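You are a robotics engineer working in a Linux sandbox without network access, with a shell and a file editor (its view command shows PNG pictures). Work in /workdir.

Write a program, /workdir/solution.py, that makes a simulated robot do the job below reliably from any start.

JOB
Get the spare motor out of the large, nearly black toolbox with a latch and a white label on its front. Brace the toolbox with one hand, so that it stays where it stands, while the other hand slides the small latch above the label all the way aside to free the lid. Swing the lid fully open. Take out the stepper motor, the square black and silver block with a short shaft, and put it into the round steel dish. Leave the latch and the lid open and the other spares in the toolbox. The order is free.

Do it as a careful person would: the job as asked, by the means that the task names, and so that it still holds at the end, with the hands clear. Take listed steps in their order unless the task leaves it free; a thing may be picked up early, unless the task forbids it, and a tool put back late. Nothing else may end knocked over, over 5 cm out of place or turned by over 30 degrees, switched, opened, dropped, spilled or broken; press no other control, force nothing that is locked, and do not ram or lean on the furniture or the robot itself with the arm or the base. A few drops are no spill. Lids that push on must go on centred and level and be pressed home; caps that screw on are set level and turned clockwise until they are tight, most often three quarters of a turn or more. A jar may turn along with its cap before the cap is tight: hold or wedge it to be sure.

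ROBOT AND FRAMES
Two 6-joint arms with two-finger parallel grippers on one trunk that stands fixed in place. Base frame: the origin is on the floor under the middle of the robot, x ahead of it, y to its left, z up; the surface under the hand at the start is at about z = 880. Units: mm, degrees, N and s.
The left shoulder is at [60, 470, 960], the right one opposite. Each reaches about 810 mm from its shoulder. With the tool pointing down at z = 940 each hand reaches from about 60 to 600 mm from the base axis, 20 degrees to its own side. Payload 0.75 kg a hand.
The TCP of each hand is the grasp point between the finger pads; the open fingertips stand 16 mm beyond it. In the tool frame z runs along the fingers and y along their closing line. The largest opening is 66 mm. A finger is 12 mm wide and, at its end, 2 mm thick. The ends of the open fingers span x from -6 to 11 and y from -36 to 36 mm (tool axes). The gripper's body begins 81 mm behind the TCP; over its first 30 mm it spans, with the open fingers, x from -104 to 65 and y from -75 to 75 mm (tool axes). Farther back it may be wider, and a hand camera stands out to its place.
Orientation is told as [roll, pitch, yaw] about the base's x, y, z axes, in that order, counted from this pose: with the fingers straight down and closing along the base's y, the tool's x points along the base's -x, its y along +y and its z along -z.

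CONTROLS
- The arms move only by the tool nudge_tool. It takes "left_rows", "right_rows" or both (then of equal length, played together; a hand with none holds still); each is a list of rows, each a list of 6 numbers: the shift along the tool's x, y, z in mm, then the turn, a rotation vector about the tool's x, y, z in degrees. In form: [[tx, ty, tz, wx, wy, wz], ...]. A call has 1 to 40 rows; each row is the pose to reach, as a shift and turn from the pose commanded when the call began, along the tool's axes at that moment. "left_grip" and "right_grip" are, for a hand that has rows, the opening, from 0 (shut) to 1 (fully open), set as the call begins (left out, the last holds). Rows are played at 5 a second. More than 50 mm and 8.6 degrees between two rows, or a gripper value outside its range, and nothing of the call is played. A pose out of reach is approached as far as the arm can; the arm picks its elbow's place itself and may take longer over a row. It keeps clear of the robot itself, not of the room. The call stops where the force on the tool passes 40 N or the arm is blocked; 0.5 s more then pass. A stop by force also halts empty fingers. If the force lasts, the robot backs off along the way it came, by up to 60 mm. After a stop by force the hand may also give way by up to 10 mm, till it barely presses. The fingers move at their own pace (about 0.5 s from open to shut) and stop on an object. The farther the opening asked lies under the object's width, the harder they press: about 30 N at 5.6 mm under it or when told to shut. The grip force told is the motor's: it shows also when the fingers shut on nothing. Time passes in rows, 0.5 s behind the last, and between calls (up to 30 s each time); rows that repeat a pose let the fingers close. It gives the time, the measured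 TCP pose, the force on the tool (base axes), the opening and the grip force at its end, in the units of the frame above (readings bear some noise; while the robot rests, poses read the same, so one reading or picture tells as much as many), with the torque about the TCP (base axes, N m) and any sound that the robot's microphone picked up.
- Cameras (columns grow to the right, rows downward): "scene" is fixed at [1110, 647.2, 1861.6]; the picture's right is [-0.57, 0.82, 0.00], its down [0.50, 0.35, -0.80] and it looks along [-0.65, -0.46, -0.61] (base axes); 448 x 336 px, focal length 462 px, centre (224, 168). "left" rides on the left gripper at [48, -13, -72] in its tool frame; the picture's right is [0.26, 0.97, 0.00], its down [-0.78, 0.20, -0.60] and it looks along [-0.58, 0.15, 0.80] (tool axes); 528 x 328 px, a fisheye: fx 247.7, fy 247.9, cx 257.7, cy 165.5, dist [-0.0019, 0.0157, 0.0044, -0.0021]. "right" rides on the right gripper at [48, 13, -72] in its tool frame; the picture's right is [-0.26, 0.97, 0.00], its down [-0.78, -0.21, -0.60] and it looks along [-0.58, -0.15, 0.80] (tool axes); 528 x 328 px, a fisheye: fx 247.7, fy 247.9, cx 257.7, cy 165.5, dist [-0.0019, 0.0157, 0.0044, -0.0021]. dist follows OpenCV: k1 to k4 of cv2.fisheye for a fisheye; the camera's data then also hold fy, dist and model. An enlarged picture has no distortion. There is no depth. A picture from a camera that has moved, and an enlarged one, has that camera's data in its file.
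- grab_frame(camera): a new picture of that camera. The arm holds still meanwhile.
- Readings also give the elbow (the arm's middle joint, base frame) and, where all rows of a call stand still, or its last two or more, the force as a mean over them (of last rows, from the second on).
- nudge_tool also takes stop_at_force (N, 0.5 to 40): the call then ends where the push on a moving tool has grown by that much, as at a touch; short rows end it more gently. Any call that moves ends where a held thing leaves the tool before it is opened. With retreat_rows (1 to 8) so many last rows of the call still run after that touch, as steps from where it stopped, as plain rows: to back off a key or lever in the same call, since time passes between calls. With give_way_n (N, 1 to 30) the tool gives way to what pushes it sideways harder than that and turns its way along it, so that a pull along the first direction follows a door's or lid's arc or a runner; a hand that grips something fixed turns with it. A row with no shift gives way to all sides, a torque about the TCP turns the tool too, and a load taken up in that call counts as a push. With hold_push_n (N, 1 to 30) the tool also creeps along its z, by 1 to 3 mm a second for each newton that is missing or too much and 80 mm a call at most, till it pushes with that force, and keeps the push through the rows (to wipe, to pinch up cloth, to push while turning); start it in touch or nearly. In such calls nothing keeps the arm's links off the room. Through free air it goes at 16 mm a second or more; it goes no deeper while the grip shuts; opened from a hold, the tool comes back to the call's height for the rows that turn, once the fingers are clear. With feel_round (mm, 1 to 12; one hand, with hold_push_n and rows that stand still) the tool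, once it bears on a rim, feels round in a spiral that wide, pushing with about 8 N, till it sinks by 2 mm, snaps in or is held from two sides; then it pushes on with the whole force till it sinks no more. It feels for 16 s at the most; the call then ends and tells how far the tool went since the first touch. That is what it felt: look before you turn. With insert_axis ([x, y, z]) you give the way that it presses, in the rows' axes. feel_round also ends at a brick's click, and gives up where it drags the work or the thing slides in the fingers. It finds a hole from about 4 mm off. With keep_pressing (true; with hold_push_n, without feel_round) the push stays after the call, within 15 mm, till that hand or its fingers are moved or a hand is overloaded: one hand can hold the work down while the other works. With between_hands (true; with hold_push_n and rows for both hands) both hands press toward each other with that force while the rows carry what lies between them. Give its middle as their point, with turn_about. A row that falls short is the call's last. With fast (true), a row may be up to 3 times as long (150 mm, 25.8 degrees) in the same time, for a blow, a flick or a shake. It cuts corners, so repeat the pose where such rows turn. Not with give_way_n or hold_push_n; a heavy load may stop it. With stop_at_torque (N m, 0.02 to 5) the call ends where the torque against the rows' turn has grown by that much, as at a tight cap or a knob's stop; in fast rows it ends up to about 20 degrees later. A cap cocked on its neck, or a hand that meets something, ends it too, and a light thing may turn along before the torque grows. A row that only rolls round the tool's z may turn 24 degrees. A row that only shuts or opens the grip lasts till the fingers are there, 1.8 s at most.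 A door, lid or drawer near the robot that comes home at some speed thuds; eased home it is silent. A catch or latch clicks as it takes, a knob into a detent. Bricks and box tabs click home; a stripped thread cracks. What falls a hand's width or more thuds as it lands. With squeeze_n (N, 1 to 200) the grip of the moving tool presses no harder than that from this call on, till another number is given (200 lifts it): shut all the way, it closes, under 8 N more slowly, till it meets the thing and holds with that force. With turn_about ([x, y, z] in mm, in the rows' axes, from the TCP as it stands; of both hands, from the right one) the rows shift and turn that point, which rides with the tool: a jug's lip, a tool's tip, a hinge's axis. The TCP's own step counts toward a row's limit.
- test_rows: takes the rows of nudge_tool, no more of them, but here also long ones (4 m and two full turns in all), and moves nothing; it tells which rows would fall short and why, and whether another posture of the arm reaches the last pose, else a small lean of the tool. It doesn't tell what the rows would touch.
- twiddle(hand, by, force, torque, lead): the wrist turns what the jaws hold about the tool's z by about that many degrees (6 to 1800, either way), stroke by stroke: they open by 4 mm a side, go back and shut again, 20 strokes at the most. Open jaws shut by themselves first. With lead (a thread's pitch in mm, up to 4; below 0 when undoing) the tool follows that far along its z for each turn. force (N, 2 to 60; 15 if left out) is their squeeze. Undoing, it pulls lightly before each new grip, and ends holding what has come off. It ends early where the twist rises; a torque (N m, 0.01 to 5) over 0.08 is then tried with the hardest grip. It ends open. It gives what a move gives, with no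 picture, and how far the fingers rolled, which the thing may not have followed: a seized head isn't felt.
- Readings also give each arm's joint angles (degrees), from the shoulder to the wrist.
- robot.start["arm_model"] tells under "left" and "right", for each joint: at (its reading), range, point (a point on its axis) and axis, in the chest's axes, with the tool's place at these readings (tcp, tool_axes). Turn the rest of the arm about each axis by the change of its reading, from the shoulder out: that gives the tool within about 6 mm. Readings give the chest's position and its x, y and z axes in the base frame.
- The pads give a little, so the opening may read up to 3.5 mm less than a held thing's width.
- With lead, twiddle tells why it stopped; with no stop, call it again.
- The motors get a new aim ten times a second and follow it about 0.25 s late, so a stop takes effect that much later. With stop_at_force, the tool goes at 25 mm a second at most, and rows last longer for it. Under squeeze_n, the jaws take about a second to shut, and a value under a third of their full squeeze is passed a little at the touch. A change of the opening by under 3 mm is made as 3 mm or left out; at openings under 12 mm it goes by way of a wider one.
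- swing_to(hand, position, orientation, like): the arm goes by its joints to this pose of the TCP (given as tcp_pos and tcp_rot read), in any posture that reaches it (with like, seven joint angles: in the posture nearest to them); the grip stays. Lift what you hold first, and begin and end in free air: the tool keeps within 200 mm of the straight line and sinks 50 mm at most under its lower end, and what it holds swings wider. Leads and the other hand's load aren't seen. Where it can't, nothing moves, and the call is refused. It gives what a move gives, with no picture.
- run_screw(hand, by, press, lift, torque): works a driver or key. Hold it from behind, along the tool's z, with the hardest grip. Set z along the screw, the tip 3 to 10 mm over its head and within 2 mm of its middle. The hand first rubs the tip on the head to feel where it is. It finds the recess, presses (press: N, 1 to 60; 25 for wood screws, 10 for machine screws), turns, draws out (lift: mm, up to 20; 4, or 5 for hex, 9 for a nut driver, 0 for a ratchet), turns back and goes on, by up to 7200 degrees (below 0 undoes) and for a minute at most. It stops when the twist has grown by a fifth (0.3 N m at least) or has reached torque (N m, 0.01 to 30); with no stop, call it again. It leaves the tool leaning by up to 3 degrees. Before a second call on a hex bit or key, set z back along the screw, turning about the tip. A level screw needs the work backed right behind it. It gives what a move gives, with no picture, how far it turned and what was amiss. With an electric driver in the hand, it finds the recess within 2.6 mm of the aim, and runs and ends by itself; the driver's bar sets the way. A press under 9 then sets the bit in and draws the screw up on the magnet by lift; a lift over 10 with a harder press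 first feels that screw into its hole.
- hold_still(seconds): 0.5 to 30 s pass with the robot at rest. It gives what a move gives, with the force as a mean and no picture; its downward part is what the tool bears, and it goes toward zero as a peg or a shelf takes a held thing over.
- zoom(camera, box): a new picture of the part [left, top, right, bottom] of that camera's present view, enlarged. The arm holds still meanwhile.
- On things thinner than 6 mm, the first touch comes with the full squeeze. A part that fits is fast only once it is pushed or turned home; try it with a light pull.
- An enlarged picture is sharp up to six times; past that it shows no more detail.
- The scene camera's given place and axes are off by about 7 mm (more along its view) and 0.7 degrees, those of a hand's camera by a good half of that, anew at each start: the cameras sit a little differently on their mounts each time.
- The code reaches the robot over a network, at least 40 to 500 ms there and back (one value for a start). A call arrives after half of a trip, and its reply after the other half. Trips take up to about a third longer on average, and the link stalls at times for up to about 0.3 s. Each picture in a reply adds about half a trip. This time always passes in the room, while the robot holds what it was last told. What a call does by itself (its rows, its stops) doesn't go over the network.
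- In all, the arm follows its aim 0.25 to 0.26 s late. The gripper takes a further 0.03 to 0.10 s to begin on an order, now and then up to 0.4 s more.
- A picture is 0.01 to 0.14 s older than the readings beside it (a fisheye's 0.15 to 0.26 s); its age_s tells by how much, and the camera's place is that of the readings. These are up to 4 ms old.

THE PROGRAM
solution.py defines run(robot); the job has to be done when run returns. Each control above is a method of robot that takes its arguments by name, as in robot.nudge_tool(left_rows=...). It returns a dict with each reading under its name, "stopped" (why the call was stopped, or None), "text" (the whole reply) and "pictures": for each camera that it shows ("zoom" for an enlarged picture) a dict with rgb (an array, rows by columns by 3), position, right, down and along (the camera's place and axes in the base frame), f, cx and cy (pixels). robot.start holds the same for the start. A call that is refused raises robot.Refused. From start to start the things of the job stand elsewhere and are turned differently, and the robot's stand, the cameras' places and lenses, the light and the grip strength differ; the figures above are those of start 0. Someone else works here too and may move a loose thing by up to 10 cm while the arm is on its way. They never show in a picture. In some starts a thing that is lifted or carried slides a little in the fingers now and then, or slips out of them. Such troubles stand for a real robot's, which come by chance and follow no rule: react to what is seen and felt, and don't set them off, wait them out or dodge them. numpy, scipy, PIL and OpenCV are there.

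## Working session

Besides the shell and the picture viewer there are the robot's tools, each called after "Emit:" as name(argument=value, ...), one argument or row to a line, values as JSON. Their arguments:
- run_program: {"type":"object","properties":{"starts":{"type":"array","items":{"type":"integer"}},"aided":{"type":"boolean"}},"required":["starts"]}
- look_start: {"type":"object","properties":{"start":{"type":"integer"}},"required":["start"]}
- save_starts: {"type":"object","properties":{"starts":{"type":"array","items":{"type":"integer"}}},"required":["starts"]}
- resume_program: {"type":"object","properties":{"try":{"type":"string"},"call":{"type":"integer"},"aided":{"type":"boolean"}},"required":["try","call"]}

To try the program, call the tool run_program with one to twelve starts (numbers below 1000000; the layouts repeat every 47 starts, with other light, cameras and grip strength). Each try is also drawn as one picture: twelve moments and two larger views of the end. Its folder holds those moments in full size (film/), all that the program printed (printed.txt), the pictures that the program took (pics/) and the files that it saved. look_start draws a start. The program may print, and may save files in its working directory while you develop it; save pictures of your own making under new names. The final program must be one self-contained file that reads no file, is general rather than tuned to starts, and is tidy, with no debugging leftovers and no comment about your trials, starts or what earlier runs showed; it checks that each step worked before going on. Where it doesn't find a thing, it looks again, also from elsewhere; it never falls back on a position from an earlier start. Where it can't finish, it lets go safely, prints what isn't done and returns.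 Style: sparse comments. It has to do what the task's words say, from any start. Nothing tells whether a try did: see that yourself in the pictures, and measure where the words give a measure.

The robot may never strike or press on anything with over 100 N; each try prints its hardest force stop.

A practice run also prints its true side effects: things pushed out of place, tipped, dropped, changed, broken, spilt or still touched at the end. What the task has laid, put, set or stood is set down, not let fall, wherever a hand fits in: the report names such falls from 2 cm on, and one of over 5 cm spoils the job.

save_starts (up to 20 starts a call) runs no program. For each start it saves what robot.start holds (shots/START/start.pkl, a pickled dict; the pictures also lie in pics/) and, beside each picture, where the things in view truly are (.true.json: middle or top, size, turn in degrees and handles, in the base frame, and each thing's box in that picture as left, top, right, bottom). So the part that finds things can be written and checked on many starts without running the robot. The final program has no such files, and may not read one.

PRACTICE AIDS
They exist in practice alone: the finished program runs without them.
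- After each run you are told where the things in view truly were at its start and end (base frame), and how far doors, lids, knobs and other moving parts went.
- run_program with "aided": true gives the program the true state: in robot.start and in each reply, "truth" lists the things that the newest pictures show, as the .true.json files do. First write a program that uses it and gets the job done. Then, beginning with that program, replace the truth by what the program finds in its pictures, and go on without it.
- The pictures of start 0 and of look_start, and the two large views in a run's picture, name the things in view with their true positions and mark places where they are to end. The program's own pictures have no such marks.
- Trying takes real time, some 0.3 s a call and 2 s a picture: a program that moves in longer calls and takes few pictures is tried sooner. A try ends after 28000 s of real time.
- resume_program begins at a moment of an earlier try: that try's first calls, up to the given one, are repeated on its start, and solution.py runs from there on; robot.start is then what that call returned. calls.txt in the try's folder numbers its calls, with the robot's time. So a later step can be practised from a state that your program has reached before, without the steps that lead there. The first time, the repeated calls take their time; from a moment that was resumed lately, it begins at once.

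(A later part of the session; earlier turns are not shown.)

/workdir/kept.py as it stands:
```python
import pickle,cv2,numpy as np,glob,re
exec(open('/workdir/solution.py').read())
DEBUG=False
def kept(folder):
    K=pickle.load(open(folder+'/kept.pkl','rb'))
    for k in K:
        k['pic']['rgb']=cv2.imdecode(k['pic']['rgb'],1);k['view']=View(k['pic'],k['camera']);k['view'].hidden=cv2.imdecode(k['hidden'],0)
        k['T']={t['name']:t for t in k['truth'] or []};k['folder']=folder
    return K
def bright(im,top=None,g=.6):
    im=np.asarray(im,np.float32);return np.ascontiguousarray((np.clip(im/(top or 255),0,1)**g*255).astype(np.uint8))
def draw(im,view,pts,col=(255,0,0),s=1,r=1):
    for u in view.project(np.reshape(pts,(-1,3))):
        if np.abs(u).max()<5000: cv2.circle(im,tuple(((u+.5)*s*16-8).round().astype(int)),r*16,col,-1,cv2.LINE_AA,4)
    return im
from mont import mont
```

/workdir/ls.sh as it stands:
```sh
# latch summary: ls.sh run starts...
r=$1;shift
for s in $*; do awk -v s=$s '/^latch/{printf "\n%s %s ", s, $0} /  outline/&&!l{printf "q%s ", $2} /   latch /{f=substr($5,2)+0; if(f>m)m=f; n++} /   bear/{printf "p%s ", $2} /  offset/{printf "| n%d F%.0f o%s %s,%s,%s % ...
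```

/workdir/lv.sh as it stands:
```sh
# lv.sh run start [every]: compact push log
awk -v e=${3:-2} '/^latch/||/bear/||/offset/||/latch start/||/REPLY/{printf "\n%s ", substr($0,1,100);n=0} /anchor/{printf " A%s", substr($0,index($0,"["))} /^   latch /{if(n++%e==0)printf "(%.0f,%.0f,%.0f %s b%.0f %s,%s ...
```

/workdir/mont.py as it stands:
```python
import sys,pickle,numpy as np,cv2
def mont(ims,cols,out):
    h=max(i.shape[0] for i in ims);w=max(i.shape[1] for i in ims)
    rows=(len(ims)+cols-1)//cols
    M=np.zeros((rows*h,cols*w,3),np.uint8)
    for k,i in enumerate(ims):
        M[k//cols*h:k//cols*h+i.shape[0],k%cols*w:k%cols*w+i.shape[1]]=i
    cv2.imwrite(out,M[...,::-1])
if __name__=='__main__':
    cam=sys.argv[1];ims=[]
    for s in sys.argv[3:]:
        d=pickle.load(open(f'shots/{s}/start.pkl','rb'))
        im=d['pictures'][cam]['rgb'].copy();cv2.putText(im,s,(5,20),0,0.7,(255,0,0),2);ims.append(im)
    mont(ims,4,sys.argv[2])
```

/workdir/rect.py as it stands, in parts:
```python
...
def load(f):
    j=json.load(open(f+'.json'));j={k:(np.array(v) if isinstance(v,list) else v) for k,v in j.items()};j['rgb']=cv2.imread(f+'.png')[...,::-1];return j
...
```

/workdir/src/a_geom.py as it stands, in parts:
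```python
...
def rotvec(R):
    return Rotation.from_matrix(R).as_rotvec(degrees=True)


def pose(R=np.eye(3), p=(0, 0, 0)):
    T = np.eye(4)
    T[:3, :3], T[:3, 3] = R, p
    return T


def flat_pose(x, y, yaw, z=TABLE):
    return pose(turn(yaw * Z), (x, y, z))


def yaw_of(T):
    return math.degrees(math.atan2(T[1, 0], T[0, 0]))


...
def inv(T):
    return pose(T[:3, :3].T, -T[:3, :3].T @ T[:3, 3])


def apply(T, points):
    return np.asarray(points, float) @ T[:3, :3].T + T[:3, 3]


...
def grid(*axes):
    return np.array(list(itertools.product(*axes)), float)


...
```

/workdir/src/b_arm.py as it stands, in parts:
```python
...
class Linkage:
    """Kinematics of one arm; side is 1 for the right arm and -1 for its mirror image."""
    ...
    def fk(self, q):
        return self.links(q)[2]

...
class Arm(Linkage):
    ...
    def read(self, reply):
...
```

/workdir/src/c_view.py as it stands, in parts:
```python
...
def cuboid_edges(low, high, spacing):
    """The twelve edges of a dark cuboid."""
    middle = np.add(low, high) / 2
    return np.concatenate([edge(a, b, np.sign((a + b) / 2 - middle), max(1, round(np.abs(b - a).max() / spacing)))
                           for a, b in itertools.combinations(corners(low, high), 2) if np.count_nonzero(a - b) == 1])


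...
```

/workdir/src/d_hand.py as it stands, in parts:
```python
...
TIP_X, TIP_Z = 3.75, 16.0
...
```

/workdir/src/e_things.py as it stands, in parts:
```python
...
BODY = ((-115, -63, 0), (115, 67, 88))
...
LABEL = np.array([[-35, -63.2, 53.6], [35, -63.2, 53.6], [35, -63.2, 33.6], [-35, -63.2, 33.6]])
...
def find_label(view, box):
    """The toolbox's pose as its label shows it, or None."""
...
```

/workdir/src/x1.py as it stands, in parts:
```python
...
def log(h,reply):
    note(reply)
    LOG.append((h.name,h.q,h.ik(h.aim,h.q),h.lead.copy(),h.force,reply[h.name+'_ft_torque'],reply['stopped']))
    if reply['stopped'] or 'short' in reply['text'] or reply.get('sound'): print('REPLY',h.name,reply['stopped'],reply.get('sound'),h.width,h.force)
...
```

Emit:
run_program(
  starts=[113,114,115,116,117,118,119,120,121,122,123,124],
  aided=true,
)

```text
start 113: the program ran to its end; ended at 277 s after 157 calls; force stops 0; side effects: none; picture: runs/029_start113/film.png
truly, at the start (base frame, mm): spares case middle [339.0, -119.0, 924.0], turned -134.0 degrees; spares case latch middle [288.0, -70.0, 965.0], slid to 0.0 (shut 0.0, open 26.0); spares case lid middle [341.0, -121.0, 977.0], turned to -0.0 degrees (shut 0.0, open 96.0); steel parts dish middle [450.0, 137.0, 901.0], turned 65.0 degrees; glass wash jar middle [540.0, 570.0, 925.0], turned -90.0 degrees; frame corner screw middle [520.0, 350.0, 902.0], turned to -0.0 degrees (shut 0.0, open 1440.0); frame corner middle [551.0, 328.0, 889.0], turned -90.0 degrees
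truly, at the end (base frame, mm): spares case middle [345.0, -122.0, 924.0], turned -133.0 degrees; spares case latch middle [275.0, -92.0, 965.0], slid to 26.0 (shut 0.0, open 26.0); spares case lid middle [408.0, -180.0, 1034.0], turned to 96.0 degrees (shut 0.0, open 96.0); stepper motor middle [457.0, 138.0, 923.0], turned -132.0 degrees; steel parts dish middle [450.0, 137.0, 901.0], turned 65.0 degrees; glass wash jar middle [540.0, 570.0, 925.0], turned -90.0 degrees; frame corner screw middle [520.0, 350.0, 902.0], turned to -0.0 degrees (shut 0.0, open 1440.0); frame corner middle [551.0, 328.0, 889.0], turned -90.0 degrees
truly, parts that move: spares case latch slides from 0 (shut) to 26 (open) mm: 0 at the start, 0 to 26 on the way, 26 at the end; spares case lid turns from 0 (shut) to 96 (open) degrees: -0 at the start, -0 to 96 on the way, 96 at the end; frame corner screw turns from 0 (shut) to 1440 (open) degrees: -0 at the start, -0 to -0 on the way, -0 at the end; printer door turns from 0 (shut) to 100 (open) degrees: 57.1 at the start, 57.1 to 57.1 on the way, 57.1 at the end; side camera turns from -40 (shut) to 40 (open) degrees: -0 at the start, -0 to -0 on the way, -0 at the end; filament dryer dial turns from 0 (shut) to 180 (open) degrees: 0 at the start, 0 to 0 on the way, 0 at the end
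Done: the toolbox is open and the motor is in the dish.

start 114: the program ran to its end; ended at 210 s after 121 calls; force stops 0; side effects: none; picture: runs/029_start114/film.png
truly, at the start (base frame, mm): spares case middle [371.0, -45.0, 924.0], turned -167.0 degrees; spares case latch middle [354.0, 24.0, 965.0], slid to 0.0 (shut 0.0, open 26.0); spares case lid middle [371.0, -48.0, 977.0], turned to -0.0 degrees (shut 0.0, open 96.0); steel parts dish middle [327.0, 172.0, 901.0], turned -29.0 degrees; glass wash jar middle [540.0, 620.0, 925.0], turned -90.0 degrees; frame corner middle [551.0, 260.0, 889.0], turned -90.0 degrees
truly, at the end (base frame, mm): spares case middle [372.0, -51.0, 924.0], turned -167.0 degrees; spares case latch middle [331.0, 12.0, 965.0], slid to 26.0 (shut 0.0, open 26.0); spares case lid middle [391.0, -135.0, 1034.0], turned to 96.0 degrees (shut 0.0, open 96.0); stepper motor middle [325.0, 169.0, 923.0], turned 179.0 degrees; steel parts dish middle [327.0, 172.0, 901.0], turned -29.0 degrees; glass wash jar middle [540.0, 620.0, 925.0], turned -90.0 degrees; frame corner screw middle [520.0, 282.0, 902.0], turned to -0.0 degrees (shut 0.0, open 1440.0); frame corner middle [551.0, 260.0, 889.0], turned -90.0 degrees
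truly, parts that move: spares case latch slides from 0 (shut) to 26 (open) mm: 0 at the start, 0 to 26 on the way, 26 at the end; spares case lid turns from 0 (shut) to 96 (open) degrees: -0 at the start, -0 to 96 on the way, 96 at the end; frame corner screw turns from 0 (shut) to 1440 (open) degrees: -0 at the start, -0 to -0 on the way, -0 at the end; printer door turns from 0 (shut) to 100 (open) degrees: 57.1 at the start, 57.1 to 57.1 on the way, 57.1 at the end
Done: the toolbox is open and the motor is in the dish.

start 115: the program ran to its end; ended at 281 s after 184 calls; force stops 2, the hardest at 40 N; side effects: none; picture: runs/029_start115/film.png
truly, at the start (base frame, mm): spares case middle [419.0, -8.0, 924.0], turned 172.0 degrees; spares case latch middle [429.0, 62.0, 965.0], slid to 0.0 (shut 0.0, open 26.0); spares case lid middle [418.0, -11.0, 977.0], turned to -0.0 degrees (shut 0.0, open 96.0); steel parts dish middle [303.0, 271.0, 901.0], turned -139.0 degrees; frame corner middle [551.0, 257.0, 889.0], turned -90.0 degrees
truly, at the end (base frame, mm): spares case middle [413.0, -21.0, 924.0], turned 175.0 degrees; spares case latch middle [393.0, 52.0, 965.0], slid to 26.0 (shut 0.0, open 26.0); spares case lid middle [405.0, -107.0, 1034.0], turned to 96.0 degrees (shut 0.0, open 96.0); stepper motor middle [305.0, 268.0, 923.0], turned 165.0 degrees; steel parts dish middle [303.0, 271.0, 901.0], turned -139.0 degrees; glass wash jar middle [540.0, 570.0, 925.0], turned -90.0 degrees; frame corner middle [551.0, 257.0, 889.0], turned -90.0 degrees
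truly, parts that move: spares case latch slides from 0 (shut) to 26 (open) mm: 0 at the start, 0 to 26 on the way, 26 at the end; spares case lid turns from 0 (shut) to 96 (open) degrees: -0 at the start, -0 to 96 on the way, 96 at the end; frame corner screw turns from 0 (shut) to 1440 (open) degrees: 0 at the start, 0 to 0 on the way, 0 at the end; filament dryer dial turns from 0 (shut) to 180 (open) degrees: 0 at the start, 0 to 0 on the way, 0 at the end; printer door turns from 0 (shut) to 100 (open) degrees: 57.1 at the start, 57.1 to 57.1 on the way, 57.1 at the end
Done: the toolbox is open and the motor is in the dish.

start 116: the program ran to its end; ended at 290 s after 136 calls; force stops 0; side effects: none; picture: runs/029_start116/film.png
truly, at the start (base frame, mm): spares case middle [446.0, -66.0, 924.0], turned -105.0 degrees; spares case latch middle [378.0, -48.0, 965.0], slid to 0.0 (shut 0.0, open 26.0); spares case lid middle [448.0, -67.0, 977.0], turned to -0.0 degrees (shut 0.0, open 96.0); steel parts dish middle [379.0, 187.0, 901.0], turned -166.0 degrees; glass wash jar middle [590.0, 520.0, 925.0], turned -90.0 degrees
truly, at the end (base frame, mm): spares case middle [452.0, -70.0, 924.0], turned -105.0 degrees; spares case latch middle [377.0, -75.0, 965.0], slid to 24.9 (shut 0.0, open 26.0); spares case lid middle [535.0, -92.0, 1034.0], turned to 96.0 degrees (shut 0.0, open 96.0); stepper motor middle [379.0, 183.0, 923.0], turned -159.0 degrees; steel parts dish middle [379.0, 187.0, 901.0], turned -166.0 degrees; glass wash jar middle [590.0, 520.0, 925.0], turned -90.0 degrees; frame corner middle [601.0, 291.0, 889.0], turned -90.0 degrees
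truly, parts that move: spares case latch slides from 0 (shut) to 26 (open) mm: 0 at the start, 0 to 24.9 on the way, 24.9 at the end; spares case lid turns from 0 (shut) to 96 (open) degrees: -0 at the start, -0 to 96 on the way, 96 at the end; frame corner screw turns from 0 (shut) to 1440 (open) degrees: -0 at the start, -0 to -0 on the way, -0 at the end; side camera turns from -40 (shut) to 40 (open) degrees: -0 at the start, -0 to -0 on the way, -0 at the end
Done: the toolbox is open and the motor is in the dish.

start 117: the program ran to its end; ended at 264 s after 153 calls; force stops 0; side effects: none; picture: runs/029_start117/film.png
truly, at the start (base frame, mm): spares case middle [442.0, -97.0, 924.0], turned -91.0 degrees; spares case latch middle [371.0, -96.0, 965.0], slid to 0.0 (shut 0.0, open 26.0); spares case lid middle [445.0, -97.0, 977.0], turned to -0.0 degrees (shut 0.0, open 96.0); steel parts dish middle [416.0, 231.0, 901.0], turned 72.0 degrees; glass wash jar middle [540.0, 470.0, 925.0], turned -90.0 degrees; wire brush middle [540.0, 690.0, 900.0], turned -87.0 degrees; frame corner middle [615.0, 300.0, 889.0], turned -90.0 degrees; empty spool middle [655.0, 535.0, 903.0], turned -82.0 degrees
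truly, at the end (base frame, mm): spares case middle [450.0, -98.0, 924.0], turned -92.0 degrees; spares case latch middle [379.0, -122.0, 965.0], slid to 26.0 (shut 0.0, open 26.0); spares case lid middle [536.0, -101.0, 1034.0], turned to 96.0 degrees (shut 0.0, open 96.0); stepper motor middle [419.0, 227.0, 923.0], turned 144.0 degrees; steel parts dish middle [416.0, 231.0, 901.0], turned 72.0 degrees; glass wash jar middle [540.0, 470.0, 925.0], turned -90.0 degrees; wire brush middle [540.0, 690.0, 900.0], turned -87.0 degrees; frame corner middle [615.0, 300.0, 889.0], turned -90.0 degrees; empty spool middle [655.0, 535.0, 903.0], turned -82.0 degrees
truly, parts that move: spares case latch slides from 0 (shut) to 26 (open) mm: 0 at the start, 0 to 26 on the way, 26 at the end; spares case lid turns from 0 (shut) to 96 (open) degrees: -0 at the start, -0 to 96 on the way, 96 at the end; frame corner screw turns from 0 (shut) to 1440 (open) degrees: 0 at the start, 0 to 0 on the way, 0 at the end; left belt tension knob turns from 0 (shut) to 180 (open) degrees: 180 at the start, 180 to 180 on the way, 180 at the end; side camera turns from -40 (shut) to 40 (open) degrees: -0 at the start, -0 to -0 on the way, -0 at the end; filament dryer dial turns from 0 (shut) to 180 (open) degrees: 0 at the start, 0 to 0 on the way, 0 at the end; top bench drawer unit drawer slides from 0 (shut) to 455 (open) mm: 0 at the start, 0 to 0 on the way, 0 at the end
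Done: the toolbox is open and the motor is in the dish.

start 118: the program ran to its end; ended at 1431 s after 711 calls; force stops 0; side effects: none; picture: runs/029_start118/film.png
truly, at the start (base frame, mm): spares case middle [409.0, -138.0, 924.0], turned -136.0 degrees; spares case latch middle [359.0, -87.0, 965.0], slid to 0.0 (shut 0.0, open 26.0); spares case lid middle [410.0, -140.0, 977.0], turned to -0.0 degrees (shut 0.0, open 96.0); steel parts dish middle [404.0, 358.0, 901.0], turned -14.0 degrees; frame corner screw middle [570.0, 357.0, 902.0], turned to -0.0 degrees (shut 0.0, open 1440.0); glass wash jar middle [590.0, 570.0, 925.0], turned -90.0 degrees; frame corner middle [601.0, 335.0, 889.0], turned -90.0 degrees
truly, at the end (base frame, mm): spares case middle [409.0, -135.0, 924.0], turned -136.0 degrees; spares case latch middle [341.0, -102.0, 965.0], slid to 26.0 (shut 0.0, open 26.0); spares case lid middle [411.0, -137.0, 977.0], turned to -0.0 degrees (shut 0.0, open 96.0); steel parts dish middle [404.0, 358.0, 901.0], turned -14.0 degrees; glass wash jar middle [590.0, 570.0, 925.0], turned -90.0 degrees; frame corner middle [601.0, 335.0, 889.0], turned -90.0 degrees
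truly, parts that move: spares case latch slides from 0 (shut) to 26 (open) mm: 0 at the start, 0 to 26 on the way, 26 at the end; spares case lid turns from 0 (shut) to 96 (open) degrees: -0 at the start, -0 to -0 on the way, -0 at the end; frame corner screw turns from 0 (shut) to 1440 (open) degrees: -0 at the start, -0 to -0 on the way, -0 at the end; printer door turns from 0 (shut) to 100 (open) degrees: 57.1 at the start, 57.1 to 57.1 on the way, 57.1 at the end; side camera turns from -40 (shut) to 40 (open) degrees: -0 at the start, -0 to -0 on the way, -0 at the end
Not done: the motor is not in the dish

start 119: the program ran to its end; ended at 386 s after 193 calls; force stops 1, the hardest at 40 N; side effects: spare motor was dropped, not set down; stepper motor was let fall 22 cm into its place; picture: runs/029_start119/film.png
truly, at the start (base frame, mm): spares case middle [441.0, -85.0, 924.0], turned 10.0 degrees; spares case latch middle [453.0, -155.0, 965.0], slid to 0.0 (shut 0.0, open 26.0); spares case lid middle [440.0, -82.0, 977.0], turned to -0.0 degrees (shut 0.0, open 96.0); steel parts dish middle [340.0, 123.0, 901.0], turned -9.0 degrees; glass wash jar middle [540.0, 570.0, 925.0], turned -90.0 degrees
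truly, at the end (base frame, mm): spares case middle [440.0, -79.0, 924.0], turned 10.0 degrees; spares case lid middle [425.0, 5.0, 1034.0], turned to 96.0 degrees (shut 0.0, open 96.0); stepper motor middle [363.0, -376.0, 897.0], turned 3.0 degrees; steel parts dish middle [340.0, 123.0, 901.0], turned -9.0 degrees; glass wash jar middle [540.0, 570.0, 925.0], turned -90.0 degrees; frame corner screw middle [520.0, 269.0, 902.0], turned to -0.0 degrees (shut 0.0, open 1440.0); frame corner middle [551.0, 247.0, 889.0], turned -90.0 degrees
truly, parts that move: spares case latch slides from 0 (shut) to 26 (open) mm: 0 at the start, 0 to 26 on the way, 26 at the end; spares case lid turns from 0 (shut) to 96 (open) degrees: -0 at the start, -0 to 96 on the way, 96 at the end; frame corner screw turns from 0 (shut) to 1440 (open) degrees: -0 at the start, -0 to -0 on the way, -0 at the end; printer door turns from 0 (shut) to 100 (open) degrees: 57.1 at the start, 57.1 to 57.1 on the way, 57.1 at the end; printer menu dial turns from 0 (shut) to 240 (open) degrees: 0 at the start, 0 to 0 on the way, 0 at the end; side camera turns from -40 (shut) to 40 (open) degrees: -0 at the start, -0 to -0 on the way, -0 at the end
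Setback: found no way to set the motor down|Setback: found no way to set the motor down|Setback: found no way to set the motor down|Setback: found no way to set the motor down|Setback: found no way to set the motor down|Not done: the motor is not in the dish

start 120: the program ran to its end; ended at 443 s after 214 calls; force stops 0; side effects: none; picture: runs/029_start120/film.png
truly, at the start (base frame, mm): spares case middle [553.0, -124.0, 924.0], turned -43.0 degrees; spares case latch middle [505.0, -176.0, 965.0], slid to 0.0 (shut 0.0, open 26.0); spares case lid middle [554.0, -122.0, 977.0], turned to -0.0 degrees (shut 0.0, open 96.0); steel parts dish middle [354.0, 262.0, 901.0], turned -8.0 degrees; glass wash jar middle [540.0, 520.0, 925.0], turned -90.0 degrees; frame corner screw middle [520.0, 326.0, 902.0], turned to -0.0 degrees (shut 0.0, open 1440.0); frame corner middle [551.0, 304.0, 889.0], turned -90.0 degrees; wire brush middle [540.0, 740.0, 900.0], turned -87.0 degrees
truly, at the end (base frame, mm): spares case middle [557.0, -117.0, 924.0], turned -43.0 degrees; spares case latch middle [527.0, -187.0, 965.0], slid to 26.0 (shut 0.0, open 26.0); spares case lid middle [615.0, -54.0, 1034.0], turned to 96.0 degrees (shut 0.0, open 96.0); stepper motor middle [354.0, 260.0, 923.0], turned -41.0 degrees; steel parts dish middle [354.0, 262.0, 901.0], turned -8.0 degrees; glass wash jar middle [540.0, 520.0, 925.0], turned -90.0 degrees; frame corner middle [551.0, 304.0, 889.0], turned -90.0 degrees; wire brush middle [540.0, 740.0, 900.0], turned -87.0 degrees; empty spool middle [655.0, 585.0, 903.0], turned -82.0 degrees
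truly, parts that move: spares case latch slides from 0 (shut) to 26 (open) mm: 0 at the start, 0 to 26 on the way, 26 at the end; spares case lid turns from 0 (shut) to 96 (open) degrees: -0 at the start, -0 to 96 on the way, 96 at the end; frame corner screw turns from 0 (shut) to 1440 (open) degrees: -0 at the start, -0 to -0 on the way, -0 at the end; printer door turns from 0 (shut) to 100 (open) degrees: 57.1 at the start, 57.1 to 57.1 on the way, 57.1 at the end; printer menu dial turns from 0 (shut) to 240 (open) degrees: 0 at the start, 0 to 0 on the way, 0 at the end; side camera turns from -40 (shut) to 40 (open) degrees: -0 at the start, -0 to -0 on the way, -0 at the end; filament dryer dial turns from 0 (shut) to 180 (open) degrees: 0 at the start, 0 to 0 on the way, 0 at the end
Setback: the motor is not in the fingers|Done: the toolbox is open and the motor is in the dish.

start 121: the program ran to its end; ended at 206 s after 129 calls; force stops 0; side effects: none; picture: runs/029_start121/film.png
truly, at the start (base frame, mm): spares case middle [424.0, 26.0, 924.0], turned -156.0 degrees; spares case latch middle [395.0, 91.0, 965.0], slid to 0.0 (shut 0.0, open 26.0); spares case lid middle [425.0, 24.0, 977.0], turned to -0.0 degrees (shut 0.0, open 96.0); steel parts dish middle [378.0, 300.0, 901.0], turned -147.0 degrees; frame corner middle [551.0, 359.0, 889.0], turned -90.0 degrees
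truly, at the end (base frame, mm): spares case middle [426.0, 22.0, 924.0], turned -158.0 degrees; spares case latch middle [375.0, 78.0, 965.0], slid to 26.0 (shut 0.0, open 26.0); spares case lid middle [458.0, -58.0, 1034.0], turned to 96.0 degrees (shut 0.0, open 96.0); stepper motor middle [381.0, 299.0, 923.0], turned -140.0 degrees; steel parts dish middle [378.0, 300.0, 901.0], turned -147.0 degrees; glass wash jar middle [540.0, 570.0, 925.0], turned -90.0 degrees; frame corner middle [551.0, 359.0, 889.0], turned -90.0 degrees; wire brush middle [540.0, 790.0, 900.0], turned -87.0 degrees
truly, parts that move: spares case latch slides from 0 (shut) to 26 (open) mm: 0 at the start, 0 to 26 on the way, 26 at the end; spares case lid turns from 0 (shut) to 96 (open) degrees: -0 at the start, -0 to 96 on the way, 96 at the end; frame corner screw turns from 0 (shut) to 1440 (open) degrees: -0 at the start, -0 to -0 on the way, -0 at the end; filament dryer dial turns from 0 (shut) to 180 (open) degrees: 0 at the start, 0 to 0 on the way, 0 at the end; printer door turns from 0 (shut) to 100 (open) degrees: 57.1 at the start, 57.1 to 57.1 on the way, 57.1 at the end
Done: the toolbox is open and the motor is in the dish.

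start 122: the program ran to its end; ended at 284 s after 154 calls; force stops 0; side effects: none; picture: runs/029_start122/film.png
truly, at the start (base frame, mm): spares case middle [409.0, -148.0, 924.0], turned -71.0 degrees; spares case latch middle [341.0, -171.0, 965.0], slid to 0.0 (shut 0.0, open 26.0); spares case lid middle [411.0, -148.0, 977.0], turned to -0.0 degrees (shut 0.0, open 96.0); steel parts dish middle [305.0, 270.0, 901.0], turned 53.0 degrees; frame corner screw middle [448.0, 422.0, 902.0], turned to 0.0 degrees (shut 0.0, open 1440.0); frame corner middle [479.0, 400.0, 889.0], turned -90.0 degrees; glass wash jar middle [540.0, 570.0, 925.0], turned -90.0 degrees
truly, at the end (base frame, mm): spares case middle [413.0, -146.0, 924.0], turned -73.0 degrees; spares case latch middle [353.0, -192.0, 965.0], slid to 26.0 (shut 0.0, open 26.0); spares case lid middle [495.0, -121.0, 1034.0], turned to 96.0 degrees (shut 0.0, open 96.0); stepper motor middle [305.0, 277.0, 923.0], turned 146.0 degrees; steel parts dish middle [305.0, 270.0, 901.0], turned 53.0 degrees; frame corner middle [479.0, 400.0, 889.0], turned -90.0 degrees; glass wash jar middle [540.0, 570.0, 925.0], turned -90.0 degrees; small blower housing middle [384.0, -123.0, 888.0], turned -81.0 degrees
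truly, parts that move: spares case latch slides from 0 (shut) to 26 (open) mm: 0 at the start, 0 to 26 on the way, 26 at the end; spares case lid turns from 0 (shut) to 96 (open) degrees: -0 at the start, -0 to 96 on the way, 96 at the end; frame corner screw turns from 0 (shut) to 1440 (open) degrees: 0 at the start, 0 to 0 on the way, 0 at the end; printer door turns from 0 (shut) to 100 (open) degrees: 57.1 at the start, 57.1 to 57.1 on the way, 57.1 at the end; side camera turns from -40 (shut) to 40 (open) degrees: -0 at the start, -0 to -0 on the way, -0 at the end
Done: the toolbox is open and the motor is in the dish.

start 123: the program ran to its end; ended at 278 s after 159 calls; force stops 0; side effects: none; picture: runs/029_start123/film.png
truly, at the start (base frame, mm): spares case middle [433.0, -102.0, 924.0], turned -58.0 degrees; spares case latch middle [373.0, -140.0, 965.0], slid to 0.0 (shut 0.0, open 26.0); spares case lid middle [435.0, -101.0, 977.0], turned to -0.0 degrees (shut 0.0, open 96.0); steel parts dish middle [372.0, 242.0, 901.0], turned 93.0 degrees; frame corner screw middle [435.0, 422.0, 902.0], turned to 0.0 degrees (shut 0.0, open 1440.0); frame corner middle [466.0, 400.0, 889.0], turned -90.0 degrees; glass wash jar middle [540.0, 570.0, 925.0], turned -90.0 degrees
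truly, at the end (base frame, mm): spares case middle [439.0, -95.0, 924.0], turned -60.0 degrees; spares case latch middle [390.0, -153.0, 965.0], slid to 26.0 (shut 0.0, open 26.0); spares case lid middle [513.0, -52.0, 1034.0], turned to 96.0 degrees (shut 0.0, open 96.0); stepper motor middle [373.0, 237.0, 923.0], turned 140.0 degrees; steel parts dish middle [372.0, 242.0, 901.0], turned 93.0 degrees; frame corner screw middle [435.0, 422.0, 902.0], turned to 0.0 degrees (shut 0.0, open 1440.0); frame corner middle [466.0, 400.0, 889.0], turned -90.0 degrees; glass wash jar middle [540.0, 570.0, 925.0], turned -90.0 degrees
truly, parts that move: spares case latch slides from 0 (shut) to 26 (open) mm: 0 at the start, 0 to 26 on the way, 26 at the end; spares case lid turns from 0 (shut) to 96 (open) degrees: -0 at the start, -0 to 96 on the way, 96 at the end; frame corner screw turns from 0 (shut) to 1440 (open) degrees: 0 at the start, 0 to 0 on the way, 0 at the end; printer door turns from 0 (shut) to 100 (open) degrees: 57.1 at the start, 57.1 to 57.1 on the way, 57.1 at the end; side camera turns from -40 (shut) to 40 (open) degrees: -0 at the start, -0 to -0 on the way, -0 at the end; filament dryer dial turns from 0 (shut) to 180 (open) degrees: 0 at the start, 0 to 0 on the way, 0 at the end
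Done: the toolbox is open and the motor is in the dish.

start 124: the program ran to its end; ended at 175 s after 152 calls; force stops 0; side effects: none; picture: runs/029_start124/film.png
truly, at the start (base frame, mm): spares case middle [369.0, -143.0, 924.0], turned -95.0 degrees; spares case latch middle [299.0, -137.0, 965.0], slid to 0.0 (shut 0.0, open 26.0); spares case lid middle [372.0, -143.0, 977.0], turned to -0.0 degrees (shut 0.0, open 96.0); steel parts dish middle [434.0, 95.0, 901.0], turned 31.0 degrees; glass wash jar middle [590.0, 520.0, 925.0], turned -90.0 degrees; frame corner screw middle [570.0, 245.0, 902.0], turned to 0.0 degrees (shut 0.0, open 1440.0)
truly, at the end (base frame, mm): spares case middle [369.0, -143.0, 924.0], turned -95.0 degrees; spares case latch middle [299.0, -137.0, 965.0], slid to 0.0 (shut 0.0, open 26.0); spares case lid middle [372.0, -143.0, 977.0], turned to -0.0 degrees (shut 0.0, open 96.0); steel parts dish middle [434.0, 95.0, 901.0], turned 31.0 degrees; glass wash jar middle [590.0, 520.0, 925.0], turned -90.0 degrees; frame corner screw middle [570.0, 245.0, 902.0], turned to 0.0 degrees (shut 0.0, open 1440.0); frame corner middle [601.0, 223.0, 889.0], turned -90.0 degrees
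truly, parts that move: spares case latch slides from 0 (shut) to 26 (open) mm: 0 at the start, 0 to 0 on the way, 0 at the end; spares case lid turns from 0 (shut) to 96 (open) degrees: -0 at the start, -0 to -0 on the way, -0 at the end; frame corner screw turns from 0 (shut) to 1440 (open) degrees: 0 at the start, 0 to 0 on the way, 0 at the end
Setback: did not find the toolbox|Setback: did not find the toolbox|Setback: did not find the toolbox|Setback: did not find the toolbox|Setback: did not find the toolbox|Not done: the latch is not aside; the lid is not fully open; the motor is not in the dish
```

```bash
cd /workdir; sh ls.sh 029 113 114 115 116 117 118 119 120 121 122 123; grep -h 'lid end' runs/029_*/out.txt | tr -d '\n' | sed 's/ *lid end//g;s/  */ /g'; echo; echo '### 124'; head -24 runs/029_start124/out.txt | cut -c1-100| tr '\n' '|'; echo; echo '### 118'; sed -n '/== lid/,$p' runs/029_start118/out.txt | grep -v 'settle\|touch' | head -32 | cut -c1-120 | tr '\n' '|' | sed 's/  */ /g'; echo; echo '### 119'; sed -n '/== seek/,$p' runs/029_start119/out.txt | grep -v 'settle\|sight\|label\|  dish [lr]\|touch\|anchor' | cut -c1-130 | tr '\n' '|' | sed 's/  */ /g'
```

```text
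113 left (85, 37, 0) [201 45 90.] [-50 -22 105] q0.7 p28 | n0 F0 o-0.25 -2,-1,0 L0.0 | n18 F6 o26.25 -1,4,2 L26.0 
114 left (78, 37, 0) [225 45 90.] [-72 -42 105] q0.89 p28 | n0 F0 o0.25 -0,-1,0 L0.0 | n16 F8 o26.0 0,1,1 L26.0 
115 left (78, 37, 0) [-124 45 90.] [-72 -42 105] q0.81 p28 | n0 F0 o0.25 1,1,0 L-0.0 p26 | n4 F6 o0.25 2,3,0 L0.1 | n11 F16 o4.25 3,7,1 L4.3 p24 | n12 F17 o25.75 5,10,2 L26.0 
116 right (85, 37, 0) [ 20 36 -90.] [-72 -42 105] q0.85 p28 | n0 F0 o-0.25 1,0,0 L0.0 | n15 F14 o24.75 3,3,1 L24.9 
117 right (85, 37, 0) [ 20 36 -90.] [-72 -42 105] q0.71 p28 | n0 F0 o0.0 0,0,0 L0.0 | n14 F14 o26.0 3,2,1 L26.0 
118 left (85, 44, 0) [210 36 90.] [-25 -22 105] q0.53 p28 | n0 F0 o-0.25 -1,-1,0 L0.0 | n19 F14 o26.0 0,0,0 L26.0 
118 left (85, 44, 0) [210 36 90.] [-25 -22 105] p28 | n0 F0 o26.25 0,0,0 L26.0 
118 left (85, 44, 0) [210 36 90.] [-25 -22 105] p28 | n0 F0 o26.0 0,0,0 L26.0 
118 left (85, 44, 0) [210 36 90.] [-25 -22 105] p28 | n0 F0 o26.0 0,0,0 L26.0 
118 left (85, 44, 0) [210 36 90.] [-25 -22 105] p28 | n0 F0 o25.75 1,-1,0 L26.0 
118 left (85, 44, 0) [210 36 90.] [-25 -22 105] p28 | n0 F0 o26.0 -1,-1,0 L26.0 
118 left (85, 44, 0) [210 36 90.] [-25 -22 105] p28 | n0 F0 o26.0 -1,-1,0 L26.0 
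118 left (85, 44, 0) [210 36 90.] [-25 -22 105] p28 | n0 F0 o26.0 -1,-1,0 L26.0 
118 left (85, 44, 0) [210 36 90.] [-25 -22 105] p28 | n0 F0 o26.0 -1,-1,0 L26.0 
118 left (85, 44, 0) [210 36 90.] [-25 -22 105] p28 | n0 F0 o26.0 -1,-1,0 L26.0 
118 left (85, 44, 0) [210 36 90.] [-25 -22 105] p28 | n0 F0 o25.75 -1,-1,0 L26.0 
118 left (85, 44, 0) [210 36 90.] [-25 -22 105] p28 | n0 F0 o26.0 -1,-1,0 L26.0 
118 left (85, 44, 0) [210 36 90.] [-25 -22 105] p28 | n0 F0 o26.0 -1,-1,0 L26.0 
118 left (85, 44, 0) [210 36 90.] [-25 -22 105] p28 | n0 F0 o26.0 -2,-2,0 L26.0 
118 left (85, 44, 0) [210 36 90.] [-25 -22 105] p28 | n0 F0 o26.0 -2,-2,0 L26.0 
119 right (78, 37, 0) [-55 36 90.] [-50 -22 105] q0.85 p28 | n0 F0 o0.25 0,0,0 L0.0 p26 | n27 F8 o26.5 1,4,0 L26.0 
120 right (85, 44, 0) [ -0 28 -90.] [-72 -42 105] q0.67 p28 | n0 F0 o0.0 1,-1,0 L0.0 | n20 F13 o25.75 0,3,2 L26.0 
121 left (71, 37, 0) [209 45 90.] [-25 -22 105] q0.87 p28 | n0 F0 o0.25 0,0,0 L0.0 | n19 F11 o26.0 2,0,0 L26.0 
122 right (78, 37, 0) [ -6 36 -90.] [-72 -42 105] q0.63 p28 | n0 F0 o-0.25 1,-0,0 L-0.0 | n13 F11 o26.0 1,1,0 L26.0 
123 right (71, 37, 0) [-19 36 -90.] [-72 -42 105] q0.8 p28 | n0 F0 o0.0 0,0,0 L0.0 | n17 F7 o26.0 0,2,1 L26.0 
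 [-59. -48.1 91.8] [-48. -46. 92.2] [-47.7 -46. 91.9] [-57.4 -47. 91.4] [-61. -46.4 90.9] [-59.4 -43.5 92.6] [-59.9 -41.8 93.2] [-60.2 -45.3 93.8] [-60.2 -43.6 91.8] [-59.3 -44.2 93.6] [-59.7 -41.4 92.9] [-59.3 -45. 92.7] [-58.5 -44. 92.5] [-58.4 -43.4 93.7] [-59.8 -44. 93.2] [-59.2 -44.8 92.9] [-59.2 -44. 92.3] [-59.7 -43.3 93.3] [-59.8 -43.9 92.3] [-59.2 -44.6 91.8] [-58.9 -45.4 91.5] [-57.2 -46.8 92.4] [-60. -45.6 93.2] [-61.3 -46.2 92.2] [-61.1 -46.6 92.1]
### 124
== survey|calib right [-0.2  0.9 -4.8] [1. 1.]|calib left [-1.5  2.   2.8] [1. 1.]|  sight right [0.78] [77] ([393.0, -170.0, 874.0], 87)|  sight left [0.83] [43] ([348.0, -159.0, 906.0], 82)|  label 0.0 2 lid 0|  sight None [0.69] [90] ([208.0, 151.0, 880.0], 91)|  label 0.0 2 lid 0|  sight right [0.61] [22] ([391.0, -160.0, 863.0], 88)|  sight left [0.97] [86] ([342.0, -163.0, 903.0], 82)|  label -0.2 2 lid 0|  sight None [0.91] [79] ([373.0, -134.0, 888.0], 86)|  label -0.2 3 lid 0|  sight right [0.86] [59] ([398.0, -165.0, 879.0], 87)|  sight left [0.88] [53] ([353.0, -164.0, 903.0], 82)|  label 0.0 2 lid 0|  sight None [0.79] [60] ([373.0, -135.0, 887.0], 86)|  label 0.0 3 lid 0|  sight right [0.69] [133] ([217.0, 95.0, 873.0], 91)|  sight left [0.72] [72] ([357.0, -163.0, 894.0], 81)|  label 0.0 1 lid 0|  sight None [0.66] [56] ([362.0, -143.0, 881.0], 93)|  label 0.0 2 lid 0|Setback: did not find the toolbox|
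### 118
== lid|lid right (106, 20, -90) -60| anchor right [-12. -8.2 2. ] [ 3.4 -3. 1.6] 10 6| anchor right [-0.7 5.7 0.6] [-0.2 -0.2 -0.1] 7 5| lid end [-59.4 -43.5 92.6]|== survey| sight right [0.38, 0.39, 0.5, 0.46, 0.56, 0.67] [-92, -91, -12, 5, 30, 55] ([401.0, -137.0, 883.0], -132)| sight left [0.44, 0.44, 0.44, 0.42, 0.59, 0.74] [5, 6, -5, -1, 20, 48] ([434.0, -132.0, 880.0], -132)| label 0.9 2 lid 0| dish right 0.87 [381. 370. 867.]| dish left 0.78 [405. 366. 859.]|SURVEY box [ 417. -132.] -132 dish [393. 368.] lid 0|plan to the latch with the toolbox braced 3.1|== latch|latch left (85, 44, 0) brace [210. 36. 90.] [-25 -22 105]| anchor left [-0.4 1.9 -5. ] [ 0.6 -1.1 3. ] 5 3| outline 0.74| anchor right [17.9 13.9 3.2] [-3.2 2.3 3.4] 23 5| anchor left [3.3 1.8 2.1] [ 0.2 -0.1 0.2] 6 4| bear 28 [ 2.8 -2.4 24.9] [-0.1 -0.7 -1.1] T 0 0 0 L26.0| anchor left [ 0.5 -0.3 0.1] [0. 0. 0.2] 6 4| offset 26.25 T 0 0 0 L26.0|== latched|plan to the lid's lip 0.5|== lid|lid right (106, 20, -90) -60| anchor right [-17.9 -18.5 -2.1] [ 5.6 -4.1 1.7] 5 6| anchor right [-1.3 5.5 0.4] [-0.3 -0.2 -0.1] 2 6| lid end [-59.9 -41.8 93.2]|== survey| sight right [0.38, 0.38, 0.48, 0.46, 0.54, 0.7] [-93, -97, -15, -8, 4, 58] ([401.0, -136.0, 883.0], -132)| sight left [0.44, 0.46, 0.45, 0.43, 0.59, 0.75] [7, 11, -2, 2, 19, 48] ([433.0, -132.0, 880.0], -132)|
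### 119
== seek|plan to get a view 1.5| outline 0.83| motor 0.98 [-83.8 -20.5 38. ] 6| body 0.75 [-83.2 -20.8 39. ]|plan to take the motor 4.8|== pick|pick right 16.0 (133, 74, 21) 5.6| outline 0.38| motor 0.98 [-80.8 -17.9 38.2] 6| shift [-1.8 -3.3 0.8] 0.1| motor 0.98 [-83.3 -20.9 38.4] 5| shift [0.1 0.1 0.6] 0.5| at grasp [-1.8 0. -1. ]| width 4.2|== put|plan to set the motor down 10.9| dish 0.77 [ 8. 26. -9.]|plan to set the motor down inf|Setback: found no way to set the motor down|== survey|SURVEY box [430. -70.] 10 dish [321. 107.] lid 96.0|== put|plan to set the motor down 12.4| dish 0.79 [12. 27. -4.]|plan to set the motor down inf|Setback: found no way to set the motor down|== survey|SURVEY box [429. -70.] 10 dish [321. 107.] lid 96.0|== put|plan to set the motor down 13.3| dish 0.66 [12. 26. -2.]|plan to set the motor down inf|Setback: found no way to set the motor down|== survey|SURVEY box [429. -70.] 10 dish [321. 107.] lid 96.0|== put|plan to set the motor down 13.6| dish 0.66 [11. 24. 1.]|plan to set the motor down inf|Setback: found no way to set the motor down|== survey|SURVEY box [431. -70.] 10 dish [321. 108.] lid 96.0|== put|plan to set the motor down 12.9| dish 0.78 [12. 26. -5.]|plan to set the motor down inf|Setback: found no way to set the motor down|REPLY right stopped in row 23 (right hand): the held thing left the tool; the commanded pose is now the measured one None 0.0 [-5.|Not done: the motor is not in the dish|
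```

```bash
cd /workdir; sh lv.sh 029 115 1 | cut -c1-900; sh lv.sh 029 116 1 | tail -2 | cut -c1-700; grep calib runs/029_start118/out.txt | head -3; python3 - <<'E'
exec(open('kept.py').read())
K=kept('runs/029_start118');ii=[i for i,k in enumerate(K) if k['stage']=='lid'][:4];print(ii)
ims=[]
for i in ii[:2]:
    k=K[i];v=k['view'];seen=find_label(v,k['box']);im=bright(v.rgb,g=.5)
    draw(im,v,apply(seen,LABEL),(255,0,0),r=2);draw(im,v,apply(seen,grid(np.arange(-90,-34,5),[-74],[92,96])),(255,255,0));draw(im,v,apply(seen,cuboid_edges(*BODY,8)[:,0]),(0,255,0));ims.append(cv2.resize(im,None,fx=450/im.shape[1],fy=450/im.shape[1]))
    c=k['T']['spares case'];tb=flat_pose(*c['centre'][:2],c['yaw']);print(rotvec((tb@inv(seen))[:3,:3]).round(1))
mont(ims,2,'v/a.png')
E
```

```text
latch left (78, 37, 0) brace [-124. 45. 90.] [-72 -42 105] A[-5.2 4. -3.9] [-1.3 -0.9 -1.5] 8 2 A[-5.4 6.4 5.6] [ 0.5 -2.7 1.5] 10 3 A[ 0.5 -0.7 1.9] [ 0.6 0. -0. ] 6 2
 bear 28 [-13.8 -13.8 14.3] [-0.8 -0.5 -1.5] T 1 1 0 L-0.0 A[-0.2 0.8 -0.2] [ 0.1 -0.2 0.4] 7 2
 offset 0.25 T 1 1 0 L-0.0 
 latch start [-10.2 -75.8 86. ] -0.1 1.37 (-10,-76,84 F2.4 b0 1,0 L0.0)(-9,-75,84 F4.6 b0 1,0 L0.0)(-5,-75,81 F5.1 b0 1,0 L0.0)(-2,-75,85 F5.9 b0 1,0 L0.0)
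REPLY right stopped in row 2 (right hand): the force on the tool passed its limit at 40 N (the readi 
 bear 26 [ 1.6 3.9 19.4] [-0.7 -1.6 -0.4] T 2 3 0 L0.1 A[ 0.8 2.3 -0.1] [-0.1 -0. 0.2] 8 2
 offset 0.25 T 2 3 0 L0.1 
 latch start [ -9.2 -76.1 85.2] 0.1 1.38 (-9,-76,81 F2.8 b1 2,0 L0.1)(-8,-75,83 F4.5 b1 2,0 L0.1)(-6,-75,84 F5.5 b1 2,0 L0.1)(-2,-74,84 F5.5 b0 2,0 L0.1)(-0,-75,85 F6.8 b1 2,0 L0.1)(-0,-75,84 F8.6 b1 2,0 L0.1)(0,-75,85 F10.5 b1 2,0 L0.2)(1,-74,85 F12.4 b2 2,0 L0.3)(1,-74,86 F14.4 b2 2,0 L0.3)(3,-74,86 F15.7 b2 3,0 L1.5)(6,-74,86 F16.2 b2 3,1 L4.0) A[ 4.5 2.9 -0.6] [-0.1 0.1 -1.3] 10 3
 offset 4.25 T 3 7 1 L4.3 
 latch start [ -5. -76.1 81.6] -0.1 1.4 (-5,-76,82 F3.1 b2 3,1 L4.3)(-5,-76,84 F6.1 b2 3,1 L4.3)(-0,-75,83 F6.5 b2 3,1 L4.3)(2,-75,81 F7.9 b2 3,1 L4.3)(3,-75,82 F10.8 b2 3,1 L4.4)(4,-75,82 F12.8 b3 3,1 L4.4)(4,-75,82 F14.9 b4 4,2 L4.5)(6,-74,82 F16.3 b5 5,2 L5.7)(9,-74,82 F17.4 b5 5,2 L7.1)(15,-73,82 F17.1 b5 5,2 L12.8)(20,-73,82 F16.8 b5 5,2 L17.9)(25,-73,82 F16.2 b5 5,2 L23.1)
REPLY left stopped in row 1 (left hand): the force on the tool passed its limit at 40 N (the reading 
 bear 24 [-4.6 -5.7 12.9] [-0.9 -1.3 -2.3] T 5 10 2 L26.0 A[6. 1.5 0.3] [ 0.1 0.2 -2. ] 13 4
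 offset 25.75 T 5 10 2 L26.0 A[ 3.7 -0.3 -0.2] [-0.3 -1. 0.7] 15 4 A[-2.2 -0.6 1.2] [ 0.2 -0.1 0.2] 13 4 A[0.5 0.6 1.1] [ 1.6 0.4 -2.3] 1 3 A[-1.6 3.2 -0.5] [ 0. -0.2 1.4] 4 2
 latch start [ -8.9 -75.3 83.5] -0.2 0.86 (-8,-75,83 F2.4 b-1 1,0 L0.0)(-6,-75,83 F3.9 b-2 1,0 L0.0)(-3,-75,83 F5.3 b-2 1,0 L0.0)(-2,-75,83 F7.0 b-2 1,0 L0.0)(-2,-75,84 F9.6 b-2 1,0 L0.1)(-1,-75,84 F12.6 b-2 1,0 L0.4)(0,-75,84 F14.4 b-3 1,0 L1.4)(3,-74,84 F14.3 b-4 2,1 L2.1)(7,-73,83 F13.2 b-4 2,1 L5.5)(11,-73,83 F11.8 b-4 2,1 L9.0)(15,-73,83 F10.9 b-4 2,1 L12.5)(18,-73,84 F10.7 b-4 2,1 L16.1)(21,-73,83 F11.4 b-4 2,1 L18.5)(24,-73,83 F12.0 b-4 2,1 L21.7)(27,-73,83 F11.8 b-4 2,1 L24.6) A[-0.9 5.4 -0. ] [ 0.1 -0.1 -1.3] 10 5
 offset 24.75 T 3 3 1 L24.9 A[-5.5 3. -2.3] [-0.9 0.5 -4.4] 19 2 A[-0.3 -0.5 0.6] [ 0. -0.1 -0.1] 19 2 A[-7.2 0.7 0.4] [ 0.9 2.3 -2.7] 7 4 A[-8.5 -1.5 2.8] [ 0.2 -0.7 1.2] 9 1
calib right [-3.  -0.8  1.8] [1.   0.29]
calib right [-2.2  0.1  0. ] [1.   0.24]
calib right [-2.8 -0.9  2.4] [1. 1.]
[15, 16, 27, 28]
[ 3.3 -3.1 -2.5]
[-0.2 -0.2 -4.2]
```

View /workdir/v/a.png

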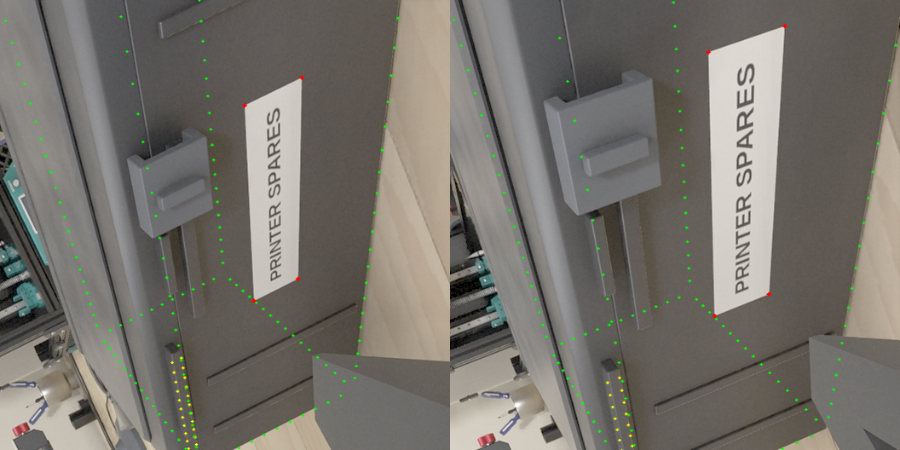

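```bash
cd /workdir; sed -n '/== lid/,$p' runs/029_start118/out.txt | head -12 | tr '\n' '|' | sed 's/  */ /g'; echo; grep -n 'nudge\|zoom' runs/029_start118/calls.txt | sed -n '60,84p' | cut -c1-60 | tr '\n' '|'; python3 - <<'E'
exec(open('kept.py').read())
K=kept('runs/029_start118');k=K[16];L=pickle.load(open('runs/029_start118/log.pkl','rb'));a=Linkage(1)
c=k['T']['spares case'];tb=flat_pose(*c['centre'][:2],c['yaw'])
Er=k['tool'][:3,:3]@k['reading'][:3,:3].T;Es=k['tool'][:3,3]-k['reading'][:3,3]
R=[l for l in L if l[0]=='right'];i0=min(range(25),key=lambda i:np.abs(R[i][1]-k['qs'][0]).max())
print();print(yaw_of(k['box']),k['box'][:3,3],rotvec(Er).round(1))
for l in R[i0:i0+12]:
    T=a.fk(l[1]);T2=pose(Er@T[:3,:3],T[:3,3]+Es);print(l[1].round(),apply(inv(k['box'])@T2,[[TIP_X,33,16],[TIP_X,-33,16]]).round().tolist(),l[4].round())
E
```

```text
== lid|lid right (106, 20, -90) -60| anchor right [-12. -8.2 2. ] [ 3.4 -3. 1.6] 10 6| anchor right [-0.7 5.7 0.6] [-0.2 -0.2 -0.1] 7 5| settle [ 1. 1.8 -5.1]| settle [ 0.2 0. -1.5]| settle [-0.6 -1. -0.2]| lid end [-59.4 -43.5 92.6]|== survey| sight right [0.38, 0.39, 0.5, 0.46, 0.56, 0.67] [-92, -91, -12, 5, 30, 55] ([401.0, -137.0, 883.0], -132)| sight left [0.44, 0.44, 0.44, 0.42, 0.59, 0.74] [5, 6, -5, -1, 20, 48] ([434.0, -132.0, 880.0], -132)| label 0.9 2 lid 0|
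60:60 81.4 s nudge_tool|61:61 82.7 s nudge_tool|62:62 82.8 s zoom|63:63 84.1 s nudge_tool|64:64 86.0 s nudge_tool|65:65 87.8 s nudge_tool|66:66 91.7 s nudge_tool|67:67 97.4 s nudge_tool|68:68 103.7 s nudge_tool|69:69 103.9 s zoom|70:70 106.0 s nudge_tool|71:71 106.2 s zoom|72:72 108.4 s nudge_tool|73:73 109.8 s nudge_tool|74:74 110.6 s nudge_tool|75:75 112.0 s nudge_tool|76:76 118.1 s nudge_tool|77:77 119.4 s nudge_tool|78:78 120.9 s nudge_tool|79:79 126.4 s nudge_tool|80:80 129.3 s nudge_tool|81:81 131.6 s nudge_tool|82:82 135.8 s nudge_tool|83:83 138.5 s nudge_tool|84:84 138.6 s zoom|
-131.91549885058188 [ 412.39 -136.84  880.  ] [ 2.2 -2.   4.7]
[ 83.  40.  65. -64. 105.  21.] [[23.0, -148.0, 85.0], [17.0, -127.0, 147.0]] [ -4. -20.   1.]
[ 73.  54.  41. -68. 102.   7.] [[-62.0, -90.0, 81.0], [-68.0, -68.0, 143.0]] [-10. -30.  -1.]
[ 71.  52.  45. -68.  99.   8.] [[-63.0, -70.0, 76.0], [-69.0, -49.0, 138.0]] [10. 34. -2.]
[ 71.  51.  46. -67.  99.   8.] [[-61.0, -70.0, 80.0], [-68.0, -48.0, 142.0]] [10. 33. -1.]
[ 70.  49.  49. -67.  98.   9.] [[-60.0, -61.0, 81.0], [-66.0, -39.0, 143.0]] [10. 31. -1.]
[ 69.  47.  41. -69. 100.  -1.] [[-61.0, -50.0, 143.0], [-68.0, -28.0, 205.0]] [-1. -2. -9.]
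[ 70.  47.  42. -68. 100.   1.] [[-61.0, -58.0, 132.0], [-67.0, -36.0, 194.0]] [2. 3. 5.]
[ 68.  45.  49. -68.  97.   4.] [[-61.0, -39.0, 120.0], [-67.0, -16.0, 182.0]] [11. 31.  2.]
[ 57.  38.  46. -68.  91.  -9.] [[-61.0, 66.0, 199.0], [-67.0, 88.0, 261.0]] [16. 27.  6.]
[ 55.  36.  50. -68.  88.  -8.] [[-60.0, 89.0, 199.0], [-67.0, 111.0, 261.0]] [18. 27.  6.]
[ 62.  40.  42. -69.  96.  -9.] [[-61.0, 18.0, 199.0], [-68.0, 41.0, 260.0]] [-13. -28.  -9.]
[48. -6. 61. -2. 97.  3.] [[122.0, -67.0, 368.0], [121.0, -1.0, 368.0]] [ 8. 12. 15.]
```

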